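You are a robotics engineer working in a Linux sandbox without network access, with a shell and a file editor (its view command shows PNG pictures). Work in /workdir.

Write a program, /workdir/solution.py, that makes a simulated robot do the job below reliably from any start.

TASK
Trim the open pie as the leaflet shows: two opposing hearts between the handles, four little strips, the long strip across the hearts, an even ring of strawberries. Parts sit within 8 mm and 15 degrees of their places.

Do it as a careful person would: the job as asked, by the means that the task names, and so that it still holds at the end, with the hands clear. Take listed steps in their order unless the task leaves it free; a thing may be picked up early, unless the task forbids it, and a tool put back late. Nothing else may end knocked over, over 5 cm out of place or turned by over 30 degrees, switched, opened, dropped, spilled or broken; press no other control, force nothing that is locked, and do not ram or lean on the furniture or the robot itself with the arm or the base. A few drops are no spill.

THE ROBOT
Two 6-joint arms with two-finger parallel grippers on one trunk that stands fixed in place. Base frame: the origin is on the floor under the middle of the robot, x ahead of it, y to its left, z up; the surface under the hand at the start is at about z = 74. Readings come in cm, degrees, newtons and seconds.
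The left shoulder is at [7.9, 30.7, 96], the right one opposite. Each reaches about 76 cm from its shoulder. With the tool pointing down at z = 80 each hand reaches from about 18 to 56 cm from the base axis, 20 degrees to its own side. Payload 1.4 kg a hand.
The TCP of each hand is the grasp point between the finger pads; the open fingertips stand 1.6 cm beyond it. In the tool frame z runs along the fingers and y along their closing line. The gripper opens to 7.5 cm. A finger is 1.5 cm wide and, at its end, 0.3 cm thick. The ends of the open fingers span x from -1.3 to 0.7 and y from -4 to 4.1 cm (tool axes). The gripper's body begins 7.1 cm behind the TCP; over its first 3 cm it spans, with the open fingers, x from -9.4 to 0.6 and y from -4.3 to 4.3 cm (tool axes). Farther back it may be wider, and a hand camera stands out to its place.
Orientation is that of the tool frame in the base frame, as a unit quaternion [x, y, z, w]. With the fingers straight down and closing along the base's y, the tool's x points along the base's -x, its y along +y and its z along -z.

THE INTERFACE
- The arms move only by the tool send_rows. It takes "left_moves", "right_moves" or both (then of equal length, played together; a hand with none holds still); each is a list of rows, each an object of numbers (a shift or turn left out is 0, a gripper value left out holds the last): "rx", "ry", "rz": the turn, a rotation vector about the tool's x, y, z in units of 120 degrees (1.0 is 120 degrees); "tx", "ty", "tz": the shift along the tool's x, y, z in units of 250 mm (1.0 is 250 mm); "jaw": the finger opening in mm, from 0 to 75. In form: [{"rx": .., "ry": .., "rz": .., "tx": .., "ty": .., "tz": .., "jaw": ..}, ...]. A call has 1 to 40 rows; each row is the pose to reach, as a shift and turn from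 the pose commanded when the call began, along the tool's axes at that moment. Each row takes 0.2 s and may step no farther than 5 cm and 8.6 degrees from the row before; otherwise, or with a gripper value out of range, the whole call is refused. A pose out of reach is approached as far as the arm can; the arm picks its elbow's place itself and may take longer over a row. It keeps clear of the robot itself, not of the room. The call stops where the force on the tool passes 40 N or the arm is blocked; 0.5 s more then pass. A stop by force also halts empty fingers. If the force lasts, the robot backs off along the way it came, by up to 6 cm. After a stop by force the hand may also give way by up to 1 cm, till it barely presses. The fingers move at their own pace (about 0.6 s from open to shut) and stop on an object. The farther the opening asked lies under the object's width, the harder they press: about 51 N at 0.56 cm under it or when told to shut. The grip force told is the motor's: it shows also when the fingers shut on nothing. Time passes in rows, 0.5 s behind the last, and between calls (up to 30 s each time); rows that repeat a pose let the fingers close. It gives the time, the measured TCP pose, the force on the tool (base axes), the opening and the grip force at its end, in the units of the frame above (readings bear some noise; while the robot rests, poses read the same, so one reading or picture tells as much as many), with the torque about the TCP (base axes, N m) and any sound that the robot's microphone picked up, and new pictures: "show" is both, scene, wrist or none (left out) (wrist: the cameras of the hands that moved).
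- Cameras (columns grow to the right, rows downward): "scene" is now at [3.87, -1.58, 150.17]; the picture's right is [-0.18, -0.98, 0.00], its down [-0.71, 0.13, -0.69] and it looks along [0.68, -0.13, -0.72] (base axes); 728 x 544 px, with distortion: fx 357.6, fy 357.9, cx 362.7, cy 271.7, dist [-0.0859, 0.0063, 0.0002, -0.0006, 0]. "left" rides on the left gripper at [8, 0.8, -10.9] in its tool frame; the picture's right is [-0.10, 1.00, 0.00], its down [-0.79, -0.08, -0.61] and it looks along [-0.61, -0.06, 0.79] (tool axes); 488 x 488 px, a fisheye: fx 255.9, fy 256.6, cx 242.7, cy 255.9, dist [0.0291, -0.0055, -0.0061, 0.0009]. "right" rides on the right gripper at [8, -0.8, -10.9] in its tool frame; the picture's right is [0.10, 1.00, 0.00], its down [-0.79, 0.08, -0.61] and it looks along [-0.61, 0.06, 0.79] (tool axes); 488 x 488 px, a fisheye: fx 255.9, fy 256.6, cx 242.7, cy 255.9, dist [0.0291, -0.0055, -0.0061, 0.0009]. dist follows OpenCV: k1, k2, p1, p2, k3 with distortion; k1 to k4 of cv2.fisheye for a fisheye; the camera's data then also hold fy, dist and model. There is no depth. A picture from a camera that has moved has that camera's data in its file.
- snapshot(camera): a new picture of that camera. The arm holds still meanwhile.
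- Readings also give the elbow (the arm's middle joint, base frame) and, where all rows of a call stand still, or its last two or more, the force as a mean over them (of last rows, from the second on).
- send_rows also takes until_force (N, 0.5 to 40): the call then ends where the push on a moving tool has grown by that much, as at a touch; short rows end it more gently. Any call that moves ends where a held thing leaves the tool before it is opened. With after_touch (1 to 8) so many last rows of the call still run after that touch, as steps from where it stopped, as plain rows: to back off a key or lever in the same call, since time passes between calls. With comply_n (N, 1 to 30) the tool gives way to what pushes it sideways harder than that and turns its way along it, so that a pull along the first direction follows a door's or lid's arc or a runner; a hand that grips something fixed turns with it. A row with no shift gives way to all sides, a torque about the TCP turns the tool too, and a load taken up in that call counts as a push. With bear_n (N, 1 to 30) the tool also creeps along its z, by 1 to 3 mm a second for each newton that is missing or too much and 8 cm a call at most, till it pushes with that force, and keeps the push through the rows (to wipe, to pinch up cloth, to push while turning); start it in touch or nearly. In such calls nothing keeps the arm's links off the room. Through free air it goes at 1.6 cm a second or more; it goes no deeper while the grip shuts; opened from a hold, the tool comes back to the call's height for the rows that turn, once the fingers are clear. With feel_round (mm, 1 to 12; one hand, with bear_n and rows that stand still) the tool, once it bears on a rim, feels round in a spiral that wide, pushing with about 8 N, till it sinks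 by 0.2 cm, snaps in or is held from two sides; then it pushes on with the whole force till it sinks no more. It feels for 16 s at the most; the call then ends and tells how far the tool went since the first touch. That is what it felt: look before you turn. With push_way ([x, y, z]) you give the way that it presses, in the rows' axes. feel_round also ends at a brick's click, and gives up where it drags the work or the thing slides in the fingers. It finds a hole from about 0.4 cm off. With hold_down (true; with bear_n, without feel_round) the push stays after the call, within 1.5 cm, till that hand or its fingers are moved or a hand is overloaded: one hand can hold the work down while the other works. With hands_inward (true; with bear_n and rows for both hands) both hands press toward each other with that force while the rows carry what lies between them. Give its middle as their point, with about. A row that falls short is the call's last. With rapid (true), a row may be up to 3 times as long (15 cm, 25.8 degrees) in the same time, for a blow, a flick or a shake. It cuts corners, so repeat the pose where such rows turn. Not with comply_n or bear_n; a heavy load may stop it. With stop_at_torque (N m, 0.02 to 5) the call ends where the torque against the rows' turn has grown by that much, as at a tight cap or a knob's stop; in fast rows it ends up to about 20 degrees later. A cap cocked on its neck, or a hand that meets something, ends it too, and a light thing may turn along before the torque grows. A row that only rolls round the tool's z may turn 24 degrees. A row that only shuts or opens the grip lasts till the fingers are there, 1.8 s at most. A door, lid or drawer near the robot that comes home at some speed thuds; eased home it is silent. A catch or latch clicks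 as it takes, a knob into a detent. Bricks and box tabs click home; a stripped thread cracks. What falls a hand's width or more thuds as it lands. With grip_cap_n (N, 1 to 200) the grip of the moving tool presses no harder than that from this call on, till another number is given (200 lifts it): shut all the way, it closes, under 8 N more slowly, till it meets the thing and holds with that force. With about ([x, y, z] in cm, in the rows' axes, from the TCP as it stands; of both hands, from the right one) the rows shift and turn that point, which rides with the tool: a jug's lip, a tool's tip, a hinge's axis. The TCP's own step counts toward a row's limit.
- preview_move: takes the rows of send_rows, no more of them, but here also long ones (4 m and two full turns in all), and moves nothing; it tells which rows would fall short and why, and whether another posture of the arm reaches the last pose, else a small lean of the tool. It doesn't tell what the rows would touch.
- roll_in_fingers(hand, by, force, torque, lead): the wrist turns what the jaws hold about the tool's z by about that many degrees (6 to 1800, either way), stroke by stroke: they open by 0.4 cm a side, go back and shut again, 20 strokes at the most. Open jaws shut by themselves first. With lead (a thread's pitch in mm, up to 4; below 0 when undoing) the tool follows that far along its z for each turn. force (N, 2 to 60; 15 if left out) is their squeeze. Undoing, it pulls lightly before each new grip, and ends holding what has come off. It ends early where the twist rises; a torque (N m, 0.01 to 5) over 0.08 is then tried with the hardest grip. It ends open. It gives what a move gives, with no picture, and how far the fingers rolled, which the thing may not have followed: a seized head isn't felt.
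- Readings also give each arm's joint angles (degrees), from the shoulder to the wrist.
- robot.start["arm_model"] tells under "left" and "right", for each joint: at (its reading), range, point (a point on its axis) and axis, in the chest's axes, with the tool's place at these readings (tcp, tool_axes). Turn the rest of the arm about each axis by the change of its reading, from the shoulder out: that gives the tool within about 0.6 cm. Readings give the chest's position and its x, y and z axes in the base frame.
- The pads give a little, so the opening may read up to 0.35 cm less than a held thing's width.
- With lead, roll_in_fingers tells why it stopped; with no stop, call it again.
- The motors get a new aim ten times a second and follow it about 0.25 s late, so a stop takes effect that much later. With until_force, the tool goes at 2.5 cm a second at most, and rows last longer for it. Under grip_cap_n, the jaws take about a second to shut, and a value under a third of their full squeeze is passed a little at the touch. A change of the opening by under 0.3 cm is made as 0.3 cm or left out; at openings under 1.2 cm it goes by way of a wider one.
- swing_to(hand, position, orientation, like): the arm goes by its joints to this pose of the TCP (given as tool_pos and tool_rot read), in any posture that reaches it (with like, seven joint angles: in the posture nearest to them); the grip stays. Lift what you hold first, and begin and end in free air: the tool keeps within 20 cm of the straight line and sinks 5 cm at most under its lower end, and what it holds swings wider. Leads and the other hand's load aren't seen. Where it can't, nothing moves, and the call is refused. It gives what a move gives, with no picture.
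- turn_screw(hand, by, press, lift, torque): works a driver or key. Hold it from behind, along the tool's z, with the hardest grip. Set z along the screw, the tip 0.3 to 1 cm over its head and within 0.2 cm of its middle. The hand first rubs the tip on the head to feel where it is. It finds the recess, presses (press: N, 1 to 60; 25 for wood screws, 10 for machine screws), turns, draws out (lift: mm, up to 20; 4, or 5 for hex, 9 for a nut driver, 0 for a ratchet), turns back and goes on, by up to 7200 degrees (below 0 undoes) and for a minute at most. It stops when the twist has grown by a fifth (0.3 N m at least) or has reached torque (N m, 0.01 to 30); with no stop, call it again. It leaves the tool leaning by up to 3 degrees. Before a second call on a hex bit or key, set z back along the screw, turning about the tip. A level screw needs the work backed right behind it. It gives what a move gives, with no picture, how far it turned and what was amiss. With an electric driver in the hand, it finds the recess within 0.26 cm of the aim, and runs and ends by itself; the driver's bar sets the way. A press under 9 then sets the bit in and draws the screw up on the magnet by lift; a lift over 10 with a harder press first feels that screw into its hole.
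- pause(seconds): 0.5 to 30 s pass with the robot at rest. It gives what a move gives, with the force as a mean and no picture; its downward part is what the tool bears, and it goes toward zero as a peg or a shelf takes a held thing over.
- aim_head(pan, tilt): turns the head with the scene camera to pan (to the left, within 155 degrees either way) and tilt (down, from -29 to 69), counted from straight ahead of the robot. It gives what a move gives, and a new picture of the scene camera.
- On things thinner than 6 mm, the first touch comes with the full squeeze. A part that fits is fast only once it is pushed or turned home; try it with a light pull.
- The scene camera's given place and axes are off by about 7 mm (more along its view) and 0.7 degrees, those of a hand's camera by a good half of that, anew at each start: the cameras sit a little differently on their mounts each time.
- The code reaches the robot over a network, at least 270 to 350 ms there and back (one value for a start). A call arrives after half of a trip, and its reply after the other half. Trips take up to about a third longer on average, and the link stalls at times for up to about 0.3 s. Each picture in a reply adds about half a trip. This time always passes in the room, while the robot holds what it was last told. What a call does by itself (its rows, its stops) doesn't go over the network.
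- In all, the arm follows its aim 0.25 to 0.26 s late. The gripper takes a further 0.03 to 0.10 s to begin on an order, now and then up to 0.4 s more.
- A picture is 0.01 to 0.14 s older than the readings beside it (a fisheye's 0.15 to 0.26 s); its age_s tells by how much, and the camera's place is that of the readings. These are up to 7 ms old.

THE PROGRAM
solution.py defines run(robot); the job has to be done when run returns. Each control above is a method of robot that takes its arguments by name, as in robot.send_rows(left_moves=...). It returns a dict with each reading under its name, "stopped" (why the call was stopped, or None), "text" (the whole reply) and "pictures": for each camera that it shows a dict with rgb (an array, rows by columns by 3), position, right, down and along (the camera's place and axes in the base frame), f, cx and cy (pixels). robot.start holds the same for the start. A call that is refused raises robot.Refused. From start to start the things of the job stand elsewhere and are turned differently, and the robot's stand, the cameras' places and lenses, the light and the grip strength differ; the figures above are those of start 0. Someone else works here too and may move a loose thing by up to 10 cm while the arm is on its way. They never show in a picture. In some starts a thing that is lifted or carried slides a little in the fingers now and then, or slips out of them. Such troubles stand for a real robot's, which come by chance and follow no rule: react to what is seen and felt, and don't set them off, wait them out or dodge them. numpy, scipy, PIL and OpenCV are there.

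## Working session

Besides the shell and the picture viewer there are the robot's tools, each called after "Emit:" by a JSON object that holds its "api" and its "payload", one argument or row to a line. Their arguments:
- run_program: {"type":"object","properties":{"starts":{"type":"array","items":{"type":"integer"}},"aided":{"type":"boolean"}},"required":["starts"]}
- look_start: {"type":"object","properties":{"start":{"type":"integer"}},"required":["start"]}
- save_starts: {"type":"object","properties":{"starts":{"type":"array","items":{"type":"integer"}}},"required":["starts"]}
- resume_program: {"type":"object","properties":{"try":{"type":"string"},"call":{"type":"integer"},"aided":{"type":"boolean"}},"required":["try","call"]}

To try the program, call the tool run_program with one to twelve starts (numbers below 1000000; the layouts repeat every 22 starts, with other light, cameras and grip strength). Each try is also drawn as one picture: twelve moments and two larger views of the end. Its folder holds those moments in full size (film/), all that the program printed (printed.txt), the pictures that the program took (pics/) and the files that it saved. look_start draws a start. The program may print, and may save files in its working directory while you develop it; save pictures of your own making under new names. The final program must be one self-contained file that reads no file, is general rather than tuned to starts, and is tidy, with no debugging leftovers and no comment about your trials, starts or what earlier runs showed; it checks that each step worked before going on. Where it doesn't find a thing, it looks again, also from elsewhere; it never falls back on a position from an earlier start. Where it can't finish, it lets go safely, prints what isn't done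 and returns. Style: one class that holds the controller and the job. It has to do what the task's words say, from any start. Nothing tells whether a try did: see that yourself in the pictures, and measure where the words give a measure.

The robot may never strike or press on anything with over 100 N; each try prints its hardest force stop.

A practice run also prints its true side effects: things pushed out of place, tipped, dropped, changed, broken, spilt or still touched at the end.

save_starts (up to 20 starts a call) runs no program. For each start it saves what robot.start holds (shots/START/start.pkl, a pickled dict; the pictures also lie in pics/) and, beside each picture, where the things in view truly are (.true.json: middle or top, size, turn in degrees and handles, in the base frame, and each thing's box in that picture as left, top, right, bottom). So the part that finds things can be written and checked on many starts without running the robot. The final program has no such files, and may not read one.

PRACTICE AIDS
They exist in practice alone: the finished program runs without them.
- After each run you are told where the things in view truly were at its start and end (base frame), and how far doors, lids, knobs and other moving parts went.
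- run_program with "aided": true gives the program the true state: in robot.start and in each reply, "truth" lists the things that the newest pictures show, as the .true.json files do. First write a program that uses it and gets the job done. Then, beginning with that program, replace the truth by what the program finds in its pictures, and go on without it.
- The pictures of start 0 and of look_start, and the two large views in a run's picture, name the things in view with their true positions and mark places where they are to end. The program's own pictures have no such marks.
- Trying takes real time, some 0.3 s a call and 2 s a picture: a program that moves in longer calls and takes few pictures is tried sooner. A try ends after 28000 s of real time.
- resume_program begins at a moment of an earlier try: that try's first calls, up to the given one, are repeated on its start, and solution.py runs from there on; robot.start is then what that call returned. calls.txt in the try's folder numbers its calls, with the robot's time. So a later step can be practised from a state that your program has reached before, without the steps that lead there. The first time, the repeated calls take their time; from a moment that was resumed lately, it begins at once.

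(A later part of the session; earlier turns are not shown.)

```bash
cd /workdir; wc -l src/*.py; cat src/p1_head.py src/p3_move.py
```

```text
  364 src/p1_head.py
  411 src/p2_see.py
  207 src/p3_move.py
   99 src/p4_plan.py
  294 src/p5_job.py
 1375 total
"""Trim the pie: two hearts, four little strips, the long strip, then a ring of strawberries.

The arms' readings are some degrees off, so one Kalman filter holds the errors of both arms and
of all cameras together with the poses of the things. It is fed with the things' outlines in every
picture. Lengths are in cm, angles in degrees, poses are 4 x 4 matrices in the base frame.
"""
import cv2
import numpy as np
from scipy import ndimage
from scipy.spatial.transform import Rotation

X, Y, Z = 0, 1, 2
HANDS = ("left", "right")
SIDE = {"left": 1, "right": -1}

# Heights in the room.
TABLE, BOARD, FILLING, CRUST, HANDLE, CLUTTER = 74.0, 74.8, 78.3, 79.3, 78.05, 90.0
PASTRY_THICKNESS = 0.8
LYING_TILT, RIGHTING_LEAN = 106.0, 20.0

# The arm. Joints: swivel, shoulder, elbow, wrist pitch, wrist yaw, roll.
ARM_BASE, SHOULDER, UPPER_ARM, FOREARM, WRIST = (6.0, 30.0, 96.02), 2.02, 26.39, 25.2, 7.42
WRIST_TO_TCP, ELBOW_KINK, STRAIGHTEST = np.array([4.39, 0.0, 16.6]), 13.72, 7.0
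JOINT_LOW = np.array([-140.0, -85.0, 1.0, -71.0, -85.0, -115.0])
JOINT_HIGH = np.array([140.0, 115.0, 155.0, 99.0, 85.0, 115.0])
JOINT_COMFORT = np.array([10.0, 10.0, 45.0, 12.0, 20.0, 15.0])
FRICTION_LAG, BACKLASH = np.array([0.27, 0.8, 0.4, 0.27, 0.35, 0.32]), 0.18
STIFFNESS = np.array([1.35, 1.35, 1.35, 0.25, 0.17, 0.12])  # N m per degree
PARKED = np.array([62.0, 0.0, 88.0, 90.0, 0.0, 0.0])
ROW_KEYS, ROW_UNITS = ("tx", "ty", "tz", "rx", "ry", "rz"), np.array([25.0] * 3 + [120.0] * 3)
HEAD_AIMS = ((-10.0, 55.0), (-35.0, 50.0), (15.0, 55.0))
GRIP_FORCE, PULL_FORCE, HOVER, HOOK_GAP, RELAY_COST = 4.0, 10.5, 5.0, 1.0, 3.0

# An arm's part of the filter's state, and how far each entry may be off at first.
OFFSET, LOCAL, STAND, MOUNT, SLACK = slice(0, 6), slice(6, 12), slice(12, 18), slice(18, 24), 24
LOCAL_SPREAD = np.array([0.1, 0.12, 0.12, 0.2, 0.25, 0.15])
ARM_SPREAD = np.r_[[2.2] * 6, LOCAL_SPREAD, 1, 1, 1, 0.7, 1, 0.3, [0.35] * 3, [0.45] * 3, 0.08]
HEAD_SPREAD = np.array([0.7, 0.7, 1.2, 0.7, 0.7, 0.7])
SEATED, SLID = (0.15, 0.06, 0.12, 1.0, 2.0, 1.5), (0.6, 0.1, 0.6, 4.0, 15.0, 4.0)

# The map of the table.
CELL, MAP_CORNER, MAP_SHAPE = 0.25, np.array([0.0, -105.0]), (440, 720)
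MARGINS = (0.25, 0.75, 1.5)


def shift(by):
    by = np.asarray(by, float)
    pose = np.tile(np.eye(4), by.shape[:-1] + (1, 1))
    pose[..., :3, 3] = by
    return pose


def turn(axis, angle):
    angle = np.radians(angle)
    pose = np.tile(np.eye(4), np.shape(angle) + (1, 1))
    a, b = (axis + 1) % 3, (axis + 2) % 3
    pose[..., a, a] = pose[..., b, b] = np.cos(angle)
    pose[..., b, a], pose[..., a, b] = np.sin(angle), -np.sin(angle)
    return pose


def rigid(six):
    """The pose for a shift and a rotation vector."""
    six = np.asarray(six, float)
    pose = shift(six[..., :3])
    pose[..., :3, :3] = Rotation.from_rotvec(six[..., 3:], degrees=True).as_matrix()
    return pose


def unrigid(pose):
    vector = Rotation.from_matrix(pose[..., :3, :3]).as_rotvec(degrees=True)
    return np.concatenate([pose[..., :3, 3], vector], -1)


def inverse(pose):
    return np.linalg.inv(pose)


def apply(pose, points):
    return points @ np.swapaxes(pose[..., :3, :3], -1, -2) + pose[..., None, :3, 3]


def length(vectors):
    return np.linalg.norm(vectors, axis=-1)


def unit(vectors):
    return vectors / (length(vectors)[..., None] + 1e-12)


def bearing(vectors):
    return np.degrees(np.arctan2(vectors[..., Y], vectors[..., X]))


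def wrap(angle, period=360.0):
    return (angle + period / 2) % period - period / 2


def combinations(*values):
    return [grid.ravel() for grid in np.meshgrid(*values, indexing="ij")]


def disc(radius):
    return cv2.getStructuringElement(cv2.MORPH_ELLIPSE, (2 * int(round(radius)) + 1,) * 2)


def fill_hull(image, pixels, value, rim=0):
    hull = cv2.convexHull(np.clip(np.round(pixels), -9999, 9999).astype(np.int32))
    cv2.fillConvexPoly(image, hull, value)
    if rim:
        cv2.polylines(image, [hull], True, value, 2 * rim)


def cells(points):
    """The map's (row, column) for points of the room."""
    index = np.round((np.asarray(points)[..., :2] - MAP_CORNER) / CELL).astype(int)
    return np.clip(index[..., 0], 0, MAP_SHAPE[0] - 1), np.clip(index[..., 1], 0, MAP_SHAPE[1] - 1)


def draw(image, points, value):
    fill_hull(image, (points[:, 1::-1] - MAP_CORNER[::-1]) / CELL, value)


def hand_turn(heading, tilt, roll=0.0):
    """Fingers down, then tipped forward along a heading, then rolled."""
    return turn(Z, heading) @ turn(Y, 180.0 - np.asarray(tilt)) @ turn(Z, roll)


def arm_base(hand):
    return np.array(ARM_BASE) * [1, SIDE[hand], 1]


def forward(q):
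    """The tool's pose relative to the arm's base."""
    pose = turn(Z, q[..., 0]) @ shift([SHOULDER, 0, 0])
    for joint, link in ((1, UPPER_ARM), (2, FOREARM), (3, WRIST)):
        pose = pose @ turn(Y, q[..., joint]) @ shift([0, 0, link])
    return pose @ turn(X, q[..., 4]) @ turn(Z, q[..., 5]) @ shift(WRIST_TO_TCP)


def backward(pose):
    """The joints for a pose relative to the arm's base; beyond its reach the arm is at its straightest."""
    wrist = pose[..., :3, 3] - pose[..., :3, :3] @ WRIST_TO_TCP
    swivel = bearing(wrist)
    rest = turn(Z, -swivel) @ pose
    pitch = np.arctan2(rest[..., 0, 2], rest[..., 2, 2]) % (2 * np.pi)
    yaw = -np.arcsin(np.clip(rest[..., 1, 2], -1, 1))
    roll = np.arctan2(rest[..., 1, 0], rest[..., 1, 1])
    out = length(wrist[..., :2]) - SHOULDER - WRIST * np.sin(pitch)
    up = wrist[..., Z] - WRIST * np.cos(pitch)
    cosine = (out ** 2 + up ** 2 - UPPER_ARM ** 2 - FOREARM ** 2) / (2 * UPPER_ARM * FOREARM)
    elbow = np.maximum(np.arccos(np.clip(cosine, -1, 1)), np.radians(STRAIGHTEST))
    lift = np.arctan2(out, up) - np.arctan2(FOREARM * np.sin(elbow), UPPER_ARM + FOREARM * np.cos(elbow))
    return np.degrees(np.stack([np.radians(swivel), lift, elbow, pitch - lift - elbow, yaw, roll], -1))


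def prism(outline, low, high):
    return np.vstack([np.c_[outline, np.full(len(outline), z)] for z in (low, high)])


def slab(long, wide):
    return prism(np.array([[1, 1], [-1, 1], [-1, -1], [1, -1]]) * [long / 2, wide / 2], -0.4, 0.4)


def circle(radius, count=24):
    angle = np.arange(count) * 2 * np.pi / count
    return np.c_[radius * np.cos(angle), radius * np.sin(angle)]


def revolved(profile, count=24):
    return np.vstack([np.c_[circle(radius, count), np.full(count, z)] for z, radius in profile])


def heart_shape():
    angle = np.radians(np.linspace(-47, 90, 10))
    lobe = np.c_[1.2 + 1.3 * np.cos(angle), 0.8 + 1.3 * np.sin(angle)]
    return prism(np.vstack([lobe, lobe * [-1, 1], [[0, -2.1]]]), -0.4, 0.4)


def loft(sections, gap):
    """Points on the sides of a body given by its sections (z, x from, x to, y from, y to)."""
    sections, points = np.array(sections, float), []
    for z in np.linspace(sections[0, 0], sections[-1, 0], int(np.ptp(sections[:, 0]) / gap) + 2):
        x0, x1, y0, y1 = (np.interp(z, sections[:, 0], sections[:, k]) for k in range(1, 5))
        xs, ys = (np.linspace(a, b, int((b - a) / gap) + 2) for a, b in ((x0, x1), (y0, y1)))
        points += [(x, y, z) for x in xs for y in ys if x in (x0, x1) or y in (y0, y1)]
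    return np.array(points)


# Shapes about their middles (the pie: about its foot, handles along x).
SHAPES = {
    "heart": heart_shape(),
    "little strip": slab(3.6, 1.4),
    "long strip": slab(11.6, 1.1),
    "berry": revolved([(-1.7, 1.03), (-1.3, 1.28), (-0.6, 1.36), (0.65, 1.07), (1.3, 0.68), (1.7, 0.28)]),
    "pie": revolved([(0.0, 11.0), (4.2, 13.15), (4.9, 13.0), (5.3, 12.3)], 36),
}
HALF_HANDLE = np.array([[12.5, 3.55], [14.9, 2.95], [15.5, 2.6], [15.8, 1.9]])
HANDLE_SHAPE = prism(np.vstack([HALF_HANDLE, HALF_HANDLE * [1, -1]]), HANDLE - TABLE - 0.45, HANDLE - TABLE)
HANDLE_SHAPES = (HANDLE_SHAPE, HANDLE_SHAPE * [-1, 1, 1])
FILLING_EDGE = circle(11.03 + 0.125 * np.sin(24 * np.arange(96) * 2 * np.pi / 96), 96)

# The hand in the tool frame; a finger's y counts outward from its pad.
FINGER_END = loft([(-1.4, -3.4, 0.7, 0, 1.08), (1.6, -0.4, 0.7, 0, 0.3)], 0.7)
FINGER_ROOT = loft([(-5.6, -10.5, 0.7, 0, 2.7), (-3.8, -6.0, 0.7, 0, 2.1), (-1.4, -3.4, 0.7, 0, 1.3)], 1.8)
PALM = loft([(-9.5, -10.5, 0.7, -4.6, 4.6), (-5.6, -10.5, 0.7, -4.6, 4.6)], 2.4)
MOTOR = loft([(-15.0, -7.5, -1.4, -3.1, 3.1), (-9.5, -7.5, -1.4, -3.1, 3.1)], 4.0)
CAMERA_BOX = np.array([(x, y, z) for y in (-1.2, 0.0, 1.2)
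                       for x, z in ((9.2, -10.3), (10.7, -12.2), (7.3, -11.8), (8.8, -13.7))])

# The leaflet: what goes where on the pie (along the handles, across them, turn), in its order.
DESIGN = (
    [("heart", -2.9, 0.0, 0.0), ("heart", 2.9, 0.0, 180.0)]
    + [("little strip", 2.75 * u, 4.87 * v, -29.0 * u * v) for u in (-1, 1) for v in (-1, 1)]
    + [("long strip", 0.0, 0.0, 0.0)]
    + [("berry", u, v, 0.0) for u, v in circle(9.0, 10)]
)
SYMMETRY = {"heart": 360.0, "little strip": 180.0, "long strip": 180.0, "berry": 15.0, "pie": 180.0}

# Where pastry can be pinched: x, y, the hand's heading, the width between the pads, and a cost.
PINCHES = {
    "heart": [(-0.64 * side, 0.2, 43.0 * side + about, 4.23, 0.0) for side in (1, -1) for about in (0, 180)]
    + [(0.0, 0.8, heading, 5.0, 0.5) for heading in (90, 270)],
    "little strip": [(0.0, 0.0, 0.0, 1.4, 0.0), (0.0, 0.0, 90.0, 3.6, 0.3)],
    "long strip": [(0.0, 0.0, 0.0, 1.1, 0.0)],
}
# Where a berry can be pinched: height on its axis, how far along the fingers, the width, and a cost.
BERRY_PINCHES = ((-0.6, 1.0, 2.7, 0.0), (-0.2, 1.15, 2.55, 0.6), (0.2, 1.4, 2.35, 1.5))


class Record:
    def __init__(self, **fields):
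        self.__dict__.update(fields)


class Trouble(Exception):
    """A step could not be done."""


def fingers(shape, jaw):
    return [(shape + [0, jaw / 2, 0]) * [1, side, 1] for side in (1, -1)]


def hand_points(jaw):
    """Points on the fingers' ends, and on the rest of the hand."""
    return np.vstack(fingers(FINGER_END, jaw)), np.vstack([*fingers(FINGER_ROOT, jaw), PALM, MOTOR, CAMERA_BOX])


def clearance(points, heights):
    return np.min(points[..., Z] - heights[cells(points)], -1)


def raised(pose, by):
    return shift([0.0, 0.0, by]) @ pose


def alike(kind, poses):
    """All the poses in which a thing is as good as in the given ones, along a new axis."""
    lying = kind == "berry" and poses[..., Z, Z].max() < 0.8
    return poses[..., None, :, :] @ turn(Z, np.arange(0, 360, 360 if lying else SYMMETRY[kind]))


def resting_pose(kind, spot, floor, yaw, lean=0.0):
    """The pose of a thing that touches the floor under a spot, leaning over toward its yaw."""
    height = -apply(turn(Y, lean), SHAPES[kind])[:, Z].min()
    return shift([spot[X], spot[Y], floor + height]) @ turn(Z, yaw) @ turn(Y, lean)


def holds_for(kind, lying):
    """The ways to hold a thing: the tool's pose in the thing's frame, the open and shut jaw, and a cost."""
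    ways = []
    for tilt in np.arange(-38, 72, 4):
        for x, y, heading, width, cost in PINCHES.get(kind, ()):
            tool = shift([x, y, 0.0]) @ hand_turn(heading, tilt) @ shift([-0.2, 0.0, -1.3])
            ways.append((raised(tool, -0.17 - apply(tool, FINGER_END * [1, 0, 1])[:, Z].min()), width, cost))
        for height, depth, width, cost in BERRY_PINCHES[:(2 if lying else 3) * (kind == "berry")]:
            rolls = (0, -22, 22) if tilt > 52 else (0,)
            turns = [(turn(Y, -LYING_TILT * lying) @ hand_turn(heading, tilt, roll), abs(roll) / 20)
                     for roll in rolls for heading in (0, 180)[:1 + lying]]
            ways += [(shift([0.0, 0.0, height]) @ pose @ shift([-0.15, 0.0, -depth]), width, cost + more)
                     for pose, more in turns]
    return [Record(tool=tool, width=width, jaw=width + gap, cost=cost + more)
            for tool, width, cost in ways for gap, more in ((1.4, 0.0), (0.8, 0.4))]


def project(lens, points):
    """Pixels for points in the camera's frame."""
    k = lens["dist"]
    if lens["model"] == "fisheye":
        radius = length(points[:, :2]) + 1e-9
        angle = np.minimum(np.arctan2(radius, points[:, Z]), 1.6)
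        flat = points[:, :2] * (angle * np.polyval([*k[3::-1], 1], angle ** 2) / radius)[:, None]
    else:
        x, y = np.clip(points[:, :2] / np.maximum(points[:, 2:], 1e-3), -1.6, 1.6).T
        square = x * x + y * y
        gain = np.polyval([k[4], k[1], k[0], 1], square)
        flat = np.c_[x * gain + 2 * k[2] * x * y + k[3] * (square + 2 * x * x),
                     y * gain + 2 * k[3] * x * y + k[2] * (square + 2 * y * y)]
    return flat * [lens["f"], lens["fy"]] + [lens["cx"], lens["cy"]]


def rays(lens, pixels):
    """Unit rays in the camera's frame for pixels."""
    k = np.asarray(lens["dist"], float)
    flat = (np.asarray(pixels, float) - [lens["cx"], lens["cy"]]) / [lens["f"], lens["fy"]]
    if lens["model"] != "fisheye":
        return unit(np.c_[cv2.undistortPoints(flat[:, None], np.eye(3), k)[:, 0], np.ones(len(flat))])
    angle = radius = length(flat)
    for _ in range(5):
        angle = radius / np.polyval([*k[3::-1], 1], np.minimum(angle, 1.6) ** 2)
    return np.c_[unit(flat) * np.sin(angle)[:, None], np.cos(angle)]


def sample(image, pixels, outside=0.0):
    pixels = pixels.astype(np.float32).reshape(len(pixels), -1, 2)
    return cv2.remap(image, pixels[..., 0], pixels[..., 1], cv2.INTER_LINEAR, borderValue=outside)


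def outline(shape, eye, count):
    """Points along a convex shape's outline as seen from eye, and the outward normals there."""
    sight = shape - eye
    along = unit(sight.mean(0))
    across = unit(np.cross(along, [0.31, 0.83, 0.47]))
    flat = np.c_[sight @ across, sight @ np.cross(along, across)] / np.maximum(sight @ along, 1e-3)[:, None]
    ring = cv2.convexHull(flat.astype(np.float32), returnPoints=False).ravel()
    ring = np.r_[ring, ring[0]]
    run = np.r_[0, np.cumsum(length(np.diff(flat[ring], axis=0)))]
    at = (np.arange(count) + 0.5) * run[-1] / count
    points = np.stack([np.interp(at, run, shape[ring, k]) for k in range(3)], -1)
    edge = np.searchsorted(run, at)
    normals = unit(np.cross(shape[ring[edge]] - shape[ring[edge - 1]], points - eye))
    return points, normals * np.sign(np.sum(normals * (points - shape.mean(0)), 1))[:, None]


def filling_outline(eye):
    """Where the filling ends in a picture: at the crust's foot, or behind its shoulder."""
    foot, shoulder = prism(FILLING_EDGE, 4.2, 5.0).reshape(2, -1, 3)
    normals = unit(np.cross(np.cross(foot, [0, 0, 1.0]), foot - eye))
    normals *= np.sign(np.sum(normals[:, :2] * FILLING_EDGE, 1))[:, None]
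    return np.where(normals[:, 2:] < 0, shoulder, foot), normals


def handles_outline(eye):
    """The handles' outlines as far as they show beside the crust."""
    points, normals = np.concatenate([outline(handle, eye, 48) for handle in HANDLE_SHAPES], 1)
    at_crust = points + (eye - points) * ((5.0 - points[:, Z]) / (eye[Z] - points[:, Z]))[:, None]
    shown = (length(points[:, :2]) > 14.2) & (length(at_crust[:, :2]) > 13.4)
    return points[shown], normals[shown]


def find_edges(fields, pixels, normals, reach):
    """How far along each normal a field steps down, and whether one does. The first field that does counts."""
    steps = np.arange(-np.ceil(reach) - 3, np.ceil(reach) + 3.1, 0.5)
    lines, steps = pixels[:, None] + steps[:, None] * normals[:, None], steps[1:-1]
    offsets, found = np.zeros(len(pixels)), np.zeros(len(pixels), bool)
    for field in fields:
        drop = -8 * ndimage.gaussian_filter1d(sample(field, lines), 2.0, axis=1, order=1, mode="nearest")
        before, here, after = drop[:, :-2], drop[:, 1:-1], drop[:, 2:]
        peak = (here >= before) & (here > after) & (here > 0.35) & (abs(steps) <= reach)
        best = np.argmax(peak * np.minimum(here, 1.0) * np.exp(-(steps / reach) ** 2), 1)
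        at = np.arange(len(best)), best
        fine = 0.25 * (before[at] - after[at]) / np.minimum(before[at] - 2 * here[at] + after[at], -1e-6)
        offsets, found = np.where(found, offsets, steps[best] + np.clip(fine, -0.3, 0.3)), found | peak[at]
    return offsets, found

    # ---- Moving ----

    def call(self, control, **arguments):
        """Use one of the robot's controls, and keep its readings."""
        before = {hand: self.joints(hand)[0] for hand in HANDS}
        self.reading = getattr(self.robot, control)(**arguments)
        for hand, arm in self.arms.items():
            arm.lean = np.clip(arm.lean + (self.joints(hand)[0] - before[hand]) / BACKLASH, -1, 1)

    def swing(self, hand, q):
        """Go by the robot's own means. After that it is known which pose the next rows count from."""
        pose = shift(arm_base(hand)) @ forward(q)
        self.call("swing_to", hand=hand, position=pose[:3, 3].tolist(),
                  orientation=Rotation.from_matrix(pose[:3, :3]).as_quat().tolist())
        self.arms[hand].command, self.arms[hand].in_step = q, not self.reading["stopped"]

    def with_lead(self, hand, path, push):
        """What to ask of the joints so that they follow a path in spite of their friction and of a push
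        that the tool is to exert. Also gives the way in which each joint moves last, if it clearly does."""
        arm, steps = self.arms[hand], np.diff(path, axis=0)
        ways = np.sign(steps) * (abs(steps) > 0.002) * (np.ptp(path, axis=0) > 0.08)
        ways[0] = ways[1]
        levers = (forward(path[-1] + np.eye(6))[:, :3, 3] - forward(path[-1])[:3, 3]) * np.degrees(0.01)
        middle = arm.sag + levers @ push / STIFFNESS
        lead, last, asked = arm.command - path[0], np.zeros(6), []
        for q, way in zip(path[1:], ways):
            last = np.where(way == 0, last, way)
            wanted = np.where(last == 0, np.clip(lead, middle - arm.lag, middle + arm.lag), middle + last * arm.lag)
            lead = lead + np.clip(wanted - lead, -0.75, 0.75)
            asked.append(q + lead)
        return np.array(asked), last * (last * (path[-1] - path[len(path) // 2]) > 0.1)

    def send(self, paths, jaw=None, look=False, pace=1.0, pushes=None):
        """Lead the arms along paths of joint readings, easing in and out."""
        paths = {hand: np.vstack([self.joints(hand), path]) for hand, path in paths.items()}
        steps = np.array([unrigid(inverse(forward(path[:-1])) @ forward(path[1:])) for path in paths.values()])
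        effort = np.maximum(length(steps[..., :3]) / 2.8, length(steps[..., 3:]) / 5.8).max(0) / pace
        run = np.r_[0, np.cumsum(effort + 1e-6)]
        legs = int(run[-1] / 20) + 1
        count = int(run[-1] / legs) + 3
        speed = np.r_[0, 0, np.minimum(np.minimum(np.arange(count), np.arange(count)[::-1]) + 1, 3), 0]
        for leg in range(legs):
            pictured = look and leg == legs - 1
            at = (leg + np.cumsum(np.r_[speed, [0] * pictured]) / speed.sum()) * run[-1] / legs
            moves, asked, ways = {}, {}, {}
            for hand, path in paths.items():
                part = np.transpose([np.interp(at, run, joint) for joint in path.T])
                asked[hand], ways[hand] = self.with_lead(hand, part, pushes[hand] if pushes else np.zeros(3))
                rows = unrigid(inverse(forward(self.arms[hand].command)) @ forward(asked[hand])) / ROW_UNITS
                grip = {} if jaw is None else {"jaw": 10.0 * jaw}
                moves[hand + "_moves"] = [dict(zip(ROW_KEYS, row.tolist()), **grip) for row in rows]
            self.call("send_rows", **moves, show="wrist" if pictured else "none")
            for hand in paths:
                self.note_arrival(hand, asked[hand][-1], ways[hand] * (pushes is None))
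            if self.reading["stopped"]:
                raise Trouble(self.reading["stopped"])
        for hand in paths if look else ():
            self.study(self.make_view(hand, self.reading["pictures"][hand]))

    def note_arrival(self, hand, asked, way):
        """Keep track of the commanded pose, and learn how far the joints trail it."""
        arm, q = self.arms[hand], self.joints(hand)
        arm.command, arm.parked = asked, False
        if self.reading["stopped"]:
            arm.command, arm.in_step = q, False
        elif q[2] > 20:
            error = np.clip(asked - q - arm.sag - way * arm.lag, -0.4, 0.4) * (way != 0)
            arm.sag += 0.2 * error
            arm.lag = np.clip(arm.lag + 0.1 * error * way, 0.5 * FRICTION_LAG, 2.5 * FRICTION_LAG)

    def set_jaw(self, hand, *openings, **options):
        rows = [{"jaw": 10.0 * min(jaw, 7.5)} for jaw in (*openings, openings[-1])]
        self.call("send_rows", **{hand + "_moves": rows}, show="none", **options)
        self.note_arrival(hand, self.arms[hand].command, np.zeros(6))

    def grip_force(self, hand):
        return self.reading[hand + "_grip_force"]

    def pinch(self, hand, kind, width):
        """Shut the fingers just so far under a soft thing's width that they hold it lightly."""
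        give = 0.17 if kind == "berry" else 0.1 * width + 0.07
        aim = width - give
        for _ in range(3):
            self.set_jaw(hand, aim + 0.45, aim)
            excess = self.grip_force(hand) / GRIP_FORCE - 1
            if -0.4 < excess < 0.55:
                return True
            aim += 0.7 * give * min(excess, 1.5)
        return False

    def line(self, hand, pose):
        """The joints' path for a straight move to a pose."""
        start, parts = self.tool_pose(hand), np.linspace(0, 1, 9)[1:, None]
        path = self.joints_for(hand, start @ rigid(parts * unrigid(inverse(start) @ pose)))
        swivel = path[-1, 0] - self.joints(hand)[0]
        path[:, 0] += parts[:, 0] * BACKLASH * (np.sign(swivel) - self.arms[hand].lean) * (abs(swivel) > 0.08)
        return np.clip(path, JOINT_LOW - 2, JOINT_HIGH + 2)

    def reach(self, hand, pose, **options):
        self.send({hand: self.line(hand, pose)}, pace=0.5, **options)

    def settle(self, hand, pose):
        """Go straight to a pose, and make up for what the joints fall short by."""
        for within in (0.18, 0.2, 0.25, 0.3):
            self.reach(hand, pose)
            if length(self.tool_pose(hand)[:3, 3] - pose[:3, 3]) < within:
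                break

    def come_down(self, hand, target, above):
        """Stop just above a pose until the hand's camera confirms the aim, then go down to it."""
        for _ in range(3):
            self.reach(hand, raised(target(), above), look=True)
            if length(self.tool_pose(hand)[:2, 3] - target()[:2, 3]) < 0.4:
                break
        self.settle(hand, target())

    def rise(self, hand, **options):
        self.reach(hand, raised(self.tool_pose(hand), HOVER), **options)

    def travel(self, hand, q, **options):
        """Go to other joint readings, in an arc that is high enough to clear what lies between."""
        arm = self.arms[hand]
        if not arm.in_step:
            self.swing(hand, self.joints(hand))
        points = np.vstack(hand_points(max(self.jaw(hand), options.get("jaw", 0.0))))
        if arm.held:
            points = np.vstack([points, apply(arm.held.seat, SHAPES[arm.held.thing.kind])])
        heights, parts = self.heights()[-1], np.linspace(0, 1, 25)[1:, None]
        straight = self.joints(hand) + parts * (q - self.joints(hand))
        arc = np.minimum(1.5 * np.sin(np.pi * parts), 1) * [0, -1, 0, 0, 0, 0]

        def risk(lift):
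            room = clearance(apply(self.tool_pose(hand, straight + lift * arc), points), heights)
            return np.sum(np.maximum(2.0 - room, 0) ** 2) + 0.3 * lift

        self.send({hand: straight + min((0, 2, 4, 7, 10, 14, 19, 25), key=risk) * arc}, **options)

    def park(self, hands=HANDS):
        for hand in hands:
            arm, q = self.arms[hand], PARKED * [SIDE[hand], 1, 1, 1, 1, 1]
            if self.looks == 0:
                self.swing(hand, q)
            elif not arm.parked:
                self.travel(hand, q)
            arm.parked = True

    def make_way_for(self, hand):
        self.park(other for other in HANDS if other != hand)

    # ---- Looking about ----

    def survey(self, pan, tilt):
        self.park()
        self.call("aim_head", pan=pan, tilt=tilt)
        self.spread[self.head, self.head] += (0.15 * HEAD_SPREAD) ** 2
        view = self.make_view("scene", self.reading["pictures"]["scene"])
        self.study(view)
        return view

    def look_at(self, hand, spot, twist=0.0):
        """Take a close picture of a spot from a safe height."""
        aside, tilt, distance = combinations([0, -20, 20, -45, 45], np.arange(-20, 55, 7), [10, 13, 16, 20, 25, 32, 40])
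        heading = bearing(spot - arm_base(hand)) + twist + aside
        tools = shift(spot) @ hand_turn(heading, tilt) @ shift(np.c_[0 * tilt - 1.5, 0 * tilt, -distance])
        costs = self.awkwardness(hand, tools) + distance / 8 + abs(aside) / 40
        costs[clearance(apply(tools, np.vstack(hand_points(4.0))), np.maximum(self.heights()[-1], CRUST)) < 4] = np.inf
        if np.isfinite(costs.min()):
            self.make_way_for(hand)
            self.travel(hand, self.joints_for(hand, tools[np.argmin(costs)]), jaw=5.0, look=True)

    def nearer_hand(self, spot):
        return min(HANDS, key=lambda hand: length(spot - arm_base(hand)))

    def search(self, kind):
        """Look for lost things: where they were last, then from the head, then all over the table."""
        def missing():
            return [thing for thing in (self.pie, *self.parts) if thing.kind == kind and thing.lost]

        for spot in [self.position(thing) for thing in missing() if thing.origin is not None][:2]:
            self.look_at(self.nearer_hand(spot), spot)
        for aim in HEAD_AIMS:
            if missing():
                self.survey(*aim)
        for y, x in zip(*combinations(np.arange(-60.0, 45.0, 20.0), [42.0, 62.0])):
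            spot = np.array([x, y, BOARD])
            if missing() and self.table[cells(spot)]:
                self.look_at(self.nearer_hand(spot), spot)

    def get_bearings(self):
        """Map the table, and let each hand's camera see the things from several sides to learn its errors."""
        self.park()
        self.call("aim_head", pan=HEAD_AIMS[0][0], tilt=HEAD_AIMS[0][1])
        view = self.make_view("scene", self.reading["pictures"]["scene"])
        self.map_table(view)
        self.study(view)
        if self.pie.lost:
            self.search("pie")
        if self.pie.lost:
            raise Trouble("the pie was not found")
        for hand in HANDS:
            spots = [self.position(self.pie) + [0, 0, FILLING - TABLE]]
            others = [self.position(part) for part in self.resting() if self.nearer_hand(self.position(part)) == hand]
            for twist in (0.0, 45.0, -45.0, 0.0, 30.0):
                self.look_at(hand, spots[-1], twist)
                spots.append(max(others + spots[:1], key=lambda spot: length(spot - np.array(spots)).min()))
        self.map_table(self.survey(*HEAD_AIMS[0]))
```

```bash
cd /workdir; cat src/p5_job.py
```

```text
    # ---- Handling the parts ----

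    def pick(self, move):
        """Take a thing in the planned hold, steering by the hand's camera."""
        hand, thing, hold = move.hand, move.thing, move.hold

        def target():
            pose = max(alike(thing.kind, self.pose(thing)), key=lambda pose: np.sum(pose[:3, :3] * move.start[:3, :3]))
            change = unrigid(inverse(move.start) @ pose)
            if thing.lost or length(change[:3]) > 1.5 or length(change[3:]) > 20:
                raise Trouble(f"a {thing.kind} is not where it was")
            return pose @ hold.tool

        self.make_way_for(hand)
        self.travel(hand, self.joints_for(hand, raised(target(), HOVER)), jaw=hold.jaw, look=True)
        if not np.isfinite(self.pose_costs(hand, target()[None], hold.jaw - 0.3, self.heights([thing]))[0]):
            raise Trouble(f"there is no room to take a {thing.kind} this way")
        self.come_down(hand, target, 2.5 if thing.kind == "berry" else 1.5)
        if not self.pinch(hand, thing.kind, hold.width):
            self.suppose(thing, self.pose(thing), [0.5, 0.5, 0.05, 0.3, 0.3, 10.0])
            self.set_jaw(hand, hold.jaw)
            raise Trouble(f"the fingers did not get a {thing.kind} properly")
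        seat = rigid(unrigid(inverse(self.tool_pose(hand)) @ target()) * [1, 0, 1, 0, 1, 0]) @ inverse(hold.tool)
        squashed = apply(seat, SHAPES[thing.kind]) * [1, min(self.jaw(hand) / hold.width, 1), 1]
        self.arms[hand].held = Record(thing=thing, seat=seat, shape=apply(inverse(seat), squashed), jaw=hold.jaw)
        self.suppose(thing, seat, SEATED, hand)
        thing.place = None
        self.rise(hand, look=True)

    def check_grip(self, hand):
        held = self.arms[hand].held
        if self.grip_force(hand) < 0.2 * GRIP_FORCE:
            self.let_go(hand, spread=(1.5, 30.0))
            held.thing.lost = True
            raise Trouble(f"a {held.thing.kind} slipped out of the fingers")

    def let_go(self, hand, spread=(0.3, 5.0)):
        held = self.arms[hand].held
        pose, self.arms[hand].held = self.pose(held.thing), None
        self.suppose_resting(held.thing, pose[:3, 3], self.yaw(held.thing, pose),
                             held.thing.kind == "berry" and pose[Z, Z] < 0.8, spread)
        self.set_jaw(hand, self.jaw(hand) + 0.4, held.jaw)

    def put(self, hand, goal):
        """Set the held thing down in a pose, steering by the hand's camera. A pose on the pie rides with it."""
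        held, pie, on_pie = self.arms[hand].held, self.pose(self.pie), self.on_pie(goal[:3, 3])

        def target():
            self.check_grip(hand)
            moved = self.pose(self.pie) @ inverse(pie) if on_pie else np.eye(4)
            if on_pie and (self.pie.lost or length(apply(moved, goal[None, :3, 3])[0] - goal[:3, 3]) > 2.0):
                raise Trouble("the pie is not where it was")
            if clearance(apply(moved @ goal, 0.7 * SHAPES[held.thing.kind]), self.heights()[0]) < -0.2:
                raise Trouble(f"there is no room to put down a {held.thing.kind}")
            return raised(moved @ goal @ inverse(self.local_pose(held.thing)), 0.05)

        self.travel(hand, self.joints_for(hand, raised(target(), HOVER)), look=True)
        self.come_down(hand, target, 1.2)
        self.let_go(hand)
        self.rise(hand, look=True)

    def put_away(self, hand):
        """Set the held thing down on the easiest free spot."""
        held = self.arms[hand].held
        poses = self.free_spots(held.thing, LYING_TILT * (self.pose(held.thing)[Z, Z] < 0.3)).reshape(-1, 4, 4)
        costs = self.pose_costs(hand, poses @ inverse(held.seat), held.jaw, self.heights())
        self.put(hand, poses[np.argmin(costs + 0.02 * length(poses[:, :3, 3] - self.position(held.thing)))])

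    def recover(self, hand):
        """After trouble: get the hand up and empty."""
        for _ in range(3):
            try:
                if self.arms[hand].held:
                    self.check_grip(hand)
                tips = apply(self.tool_pose(hand), hand_points(self.jaw(hand))[0])
                if clearance(tips, self.heights()[0]) < HOVER - 1:
                    self.rise(hand, look=True)
                if self.arms[hand].held:
                    self.put_away(hand)
                return
            except (Trouble, self.robot.Refused) as trouble:
                print("Trouble:", trouble)

    def carry_out(self, move):
        try:
            self.pick(move)
            self.put(move.hand, move.goal)
        except (Trouble, self.robot.Refused) as trouble:
            print("Trouble:", trouble)
            move.thing.setbacks += 1
            self.recover(move.hand)

    # ---- Sliding the pie ----

    def pie_frame(self):
        """The pie's pose with y along its handles and x away from the robot."""
        return max(self.pose(self.pie) @ turn(Z, np.array([90.0, 270.0])), key=lambda pose: pose[X, X])

    def hooks(self, distance):
        """Poses in the pie's frame in which the shut fingers stand behind the handles, to pull it that far."""
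        frame, hooks = self.pie_frame(), {}
        maps = self.heights(without=[part for part in self.parts if not self.is_on_pie(part)])
        inward, tilt = combinations(np.arange(0.0, 50.0, 8.0), np.arange(38.0, 56.0, 3.0))
        for hand in HANDS:
            tools = (shift([3.05 + HOOK_GAP, SIDE[hand] * 14.5, HANDLE - TABLE - 0.2])
                     @ hand_turn(-SIDE[hand] * inward, tilt) @ shift([-0.7, 0, 0.7]))
            costs = sum(self.awkwardness(hand, raised(frame @ shift([-along, 0, 0]) @ tools, above))
                        for along in (0.0, distance + HOOK_GAP) for above in (0.0, HOVER))
            room = clearance(apply(frame @ tools, hand_points(0.0)[1]), maps[0])
            costs += np.where(room < -0.15, np.inf, (inward / 30) ** 2)
            if not np.isfinite(costs.min()):
                return None
            hooks[hand] = tools[np.argmin(costs)]
        return hooks

    def is_on_pie(self, part):
        return part.origin is not None and self.on_pie(self.position(part))

    def swept(self, distance, hooks):
        """The points that the pie, and the hands that pull it, pass through."""
        pie = [revolved([(0.0, 11.2), (1.6, 12.1), (3.2, 12.9)], 90), apply(turn(Z, 90), np.vstack(HANDLE_SHAPES))]
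        hands = [apply(hook, np.vstack(hand_points(0.0))) for hook in hooks.values()]
        along = self.pie_frame() @ shift(np.linspace(0.2, 1.0, 30)[:, None] * [-distance, 0, 0])
        return np.vstack([*apply(along, np.vstack(pie + hands)), apply(self.pie_frame(), np.vstack(hands))])

    def in_the_way(self, distance, hooks):
        swept = self.swept(distance, hooks)
        return [part for part in self.resting() if not part.lost and not self.is_on_pie(part)
                and clearance(swept, self.heights(only=[part])[1]) < 0.3]

    def slide_pie(self, distance):
        """Pull the pie toward the robot, with a finger behind each handle."""
        hooks = self.hooks(distance)
        for hand in HANDS:
            self.travel(hand, self.joints_for(hand, raised(self.pie_frame() @ hooks[hand], HOVER)), jaw=3.0, look=True)
            self.set_jaw(hand, 0.0)
        if self.pie.lost or self.in_the_way(distance, hooks):
            raise Trouble("the pie's way is not clear")
        for hand in HANDS:
            self.come_down(hand, lambda: self.pie_frame() @ hooks[hand], 3.0)
        frame, before = self.pie_frame(), self.pose(self.pie)
        try:
            self.drag(frame, hooks, distance + HOOK_GAP)
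        finally:
            done = max(-self.hook_shifts(frame, hooks)[:, X].mean() - HOOK_GAP, 0.0)
            self.suppose(self.pie, shift(-done * frame[:3, X]) @ before, [1.0, 1.0, 0.02, 0.02, 0.02, 5.0])
            self.take_along(before)
            for clear in ([0.0, 0.0, 0.0], HOOK_GAP * frame[:3, X], [0.0, 0.0, HOVER]):
                self.send({hand: self.line(hand, shift(clear) @ self.tool_pose(hand)) for hand in HANDS}, pace=0.5)
        for hand in HANDS:
            self.reach(hand, raised(self.tool_pose(hand), 3.0), jaw=4.0, look=True)

    def hook_shifts(self, frame, hooks):
        return np.array([(inverse(frame) @ self.tool_pose(hand) - hooks[hand])[:3, 3] for hand in HANDS])

    def drag(self, frame, hooks, distance):
        """Pull in short steps, each with just the force that it takes. A finger that rides up bears down."""
        forces, got, rise, step, stalls = np.zeros(2), np.zeros(2), np.zeros(2), HOOK_GAP, 0
        while got.mean() < distance - 0.5 and stalls < 3 and rise.max() < 1.8:
            aims = np.minimum(0.7 * got + 0.3 * got.mean() + step, distance)
            pushes = -np.c_[forces, np.zeros(2), 2.0 * np.maximum(rise - 0.5, 0)] @ frame[:3, :3].T
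            self.send({hand: self.line(hand, frame @ shift([-aim, 0, 0]) @ hooks[hand]) for hand, aim in zip(HANDS, aims)},
                      pace=0.25, pushes=dict(zip(HANDS, pushes)))
            before, (got, _, rise) = got, self.hook_shifts(frame, hooks).T * [[-1], [1], [1]]
            progress = np.mean(got - before)
            stalls = (stalls + 1) * (progress < 0.3 and forces.max() == PULL_FORCE)
            forces = np.clip(forces + np.clip(3.0 * (aims - got), -1.5, 2.0), 0.0, PULL_FORCE)
            step = np.clip(2.0 * progress, 0.8, 2.0)

    def pull_needed(self):
        """How far the pie should come so that both hands can work all over it, as far as the boards allow."""
        frame = self.pie_frame()
        boards = cv2.dilate(self.ground, disc(1.2 / CELL))
        for distance in np.arange(28.0):
            middle, further = apply(frame, np.array([[-distance, 0, 0], [-distance - 1, 0, 0]]))
            reaches = [length((middle - arm_base(hand))[:2]) for hand in HANDS]
            front = further[:2] + circle(11.0, 72)[20:53]
            if max(reaches) < 52 or further[X] < 41 or boards[cells(front)].max() > TABLE + 0.1:
                break
        return distance if distance > 3 and self.hooks(distance) else 0.0

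    def fetch_pie(self):
        """Bring the pie within easy reach, after clearing its way."""
        for _ in range(16):
            distance = self.pull_needed()
            if not distance:
                break
            hooks, lane = self.hooks(distance), np.zeros(MAP_SHAPE, np.uint8)
            draw(lane, self.swept(distance, hooks), 1)
            self.reserved, blockers = lane > 0, self.in_the_way(distance, hooks)
            try:
                if blockers:
                    move = self.move_aside(blockers)
                    if move is None:
                        break
                    self.carry_out(move)
                else:
                    self.slide_pie(distance)
            except (Trouble, self.robot.Refused) as trouble:
                print("Trouble:", trouble)
                for hand in HANDS:
                    self.recover(hand)
            if self.pie.lost:
                self.search("pie")
        self.reserved[:] = False

    # ---- The job ----

    def goals(self, index):
        """The poses that are right for a place of the design."""
        kind, along, across, yaw = DESIGN[index]
        pie = self.pose(self.pie)
        floor = FILLING + PASTRY_THICKNESS * (kind == "long strip")
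        return alike(kind, resting_pose(kind, (pie @ [along, across, 0, 1])[:2], floor, bearing(pie[:3, X]) + yaw))

    def miss(self, part, index):
        """How far a part is from a place: in cm, and in degrees."""
        errors = unrigid(inverse(self.goals(index)) @ self.pose(part))
        return length(errors[0, :3]), (90.0 * self.is_lying(part) if part.kind == "berry" else length(errors[:, 3:]).min())

    def open_places(self):
        """Match the parts that lie right with their places, and give the places that are left, in their order."""
        for part in self.resting():
            slack, part.place = 1.0 + 0.4 * (part.place is not None or part.setbacks > 2), None
            for index in (index for index, (kind, *_) in enumerate(DESIGN) if kind == part.kind and not part.lost):
                distance, angle = self.miss(part, index)
                if distance < 0.45 * slack and angle < 8.0 * slack:
                    part.place = index
        places = set(range(len(DESIGN))) - {part.place for part in self.parts}
        kinds = [kind for kind, *_ in DESIGN]
        return sorted(places, key=lambda index: (kinds.index(kinds[index]), -self.goals(index)[0, X, 3]))

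    def next_move(self, places):
        """The move that best serves the first of the open places, or another of its kind."""
        kind = DESIGN[places[0]][0]
        loose = [part for part in self.resting() if part.place is None and not part.lost]
        parts = [part for part in loose if part.kind == kind]
        strays = [part for part in loose if self.is_on_pie(part)]
        if any(part.kind != kind for part in strays):
            return self.move_aside(strays)
        parts = strays or parts
        standing = [part for part in parts if not self.is_lying(part)]
        places = [index for index in places if DESIGN[index][0] == kind]
        if strays:
            places.sort(key=lambda index: self.miss(strays[0], index)[0])
        for index in places[:3] if standing else ():
            move = self.best_move(standing, lambda part: self.goals(index))
            if move:
                return move
        lying = [part for part in parts if self.is_lying(part)]
        move = self.best_move(lying, lambda part: self.free_spots(part, RIGHTING_LEAN)[:, 0])
        neighbours = [other for other in loose if any(0 < length(self.position(other) - self.position(part)) < 8 for part in parts)]
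        return move or self.move_aside(neighbours)

    def trim(self):
        """Fill the open places one by one, until a last look finds them all filled."""
        checked, searches = False, 0
        for _ in range(70):
            places = self.open_places()
            move = self.next_move(places) if places and not self.pie.lost else None
            if move:
                self.carry_out(move)
                checked = False
            elif not places and not checked:
                self.inspect()
                checked = True
            elif places and searches < 4:
                self.search("pie" if self.pie.lost else DESIGN[places[0]][0])
                searches += 1
            else:
                break

    def inspect(self):
        middle = self.position(self.pie) + [0, 0, FILLING - TABLE]
        for twist in (-30.0, 30.0):
            self.look_at(self.nearer_hand(middle), middle, twist)

    def run(self):
        try:
            self.get_bearings()
            self.fetch_pie()
            self.trim()
        except (Trouble, self.robot.Refused) as trouble:
            print("Trouble:", trouble)
        for hand in HANDS:
            self.recover(hand)
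        self.park()
        left = range(len(DESIGN)) if self.pie.origin is None else self.open_places()
        print("Not done: " + ", ".join(DESIGN[index][0] for index in left) if left else "The pie is trimmed.")


def run(robot):
    PieTrimmer(robot).run()
```

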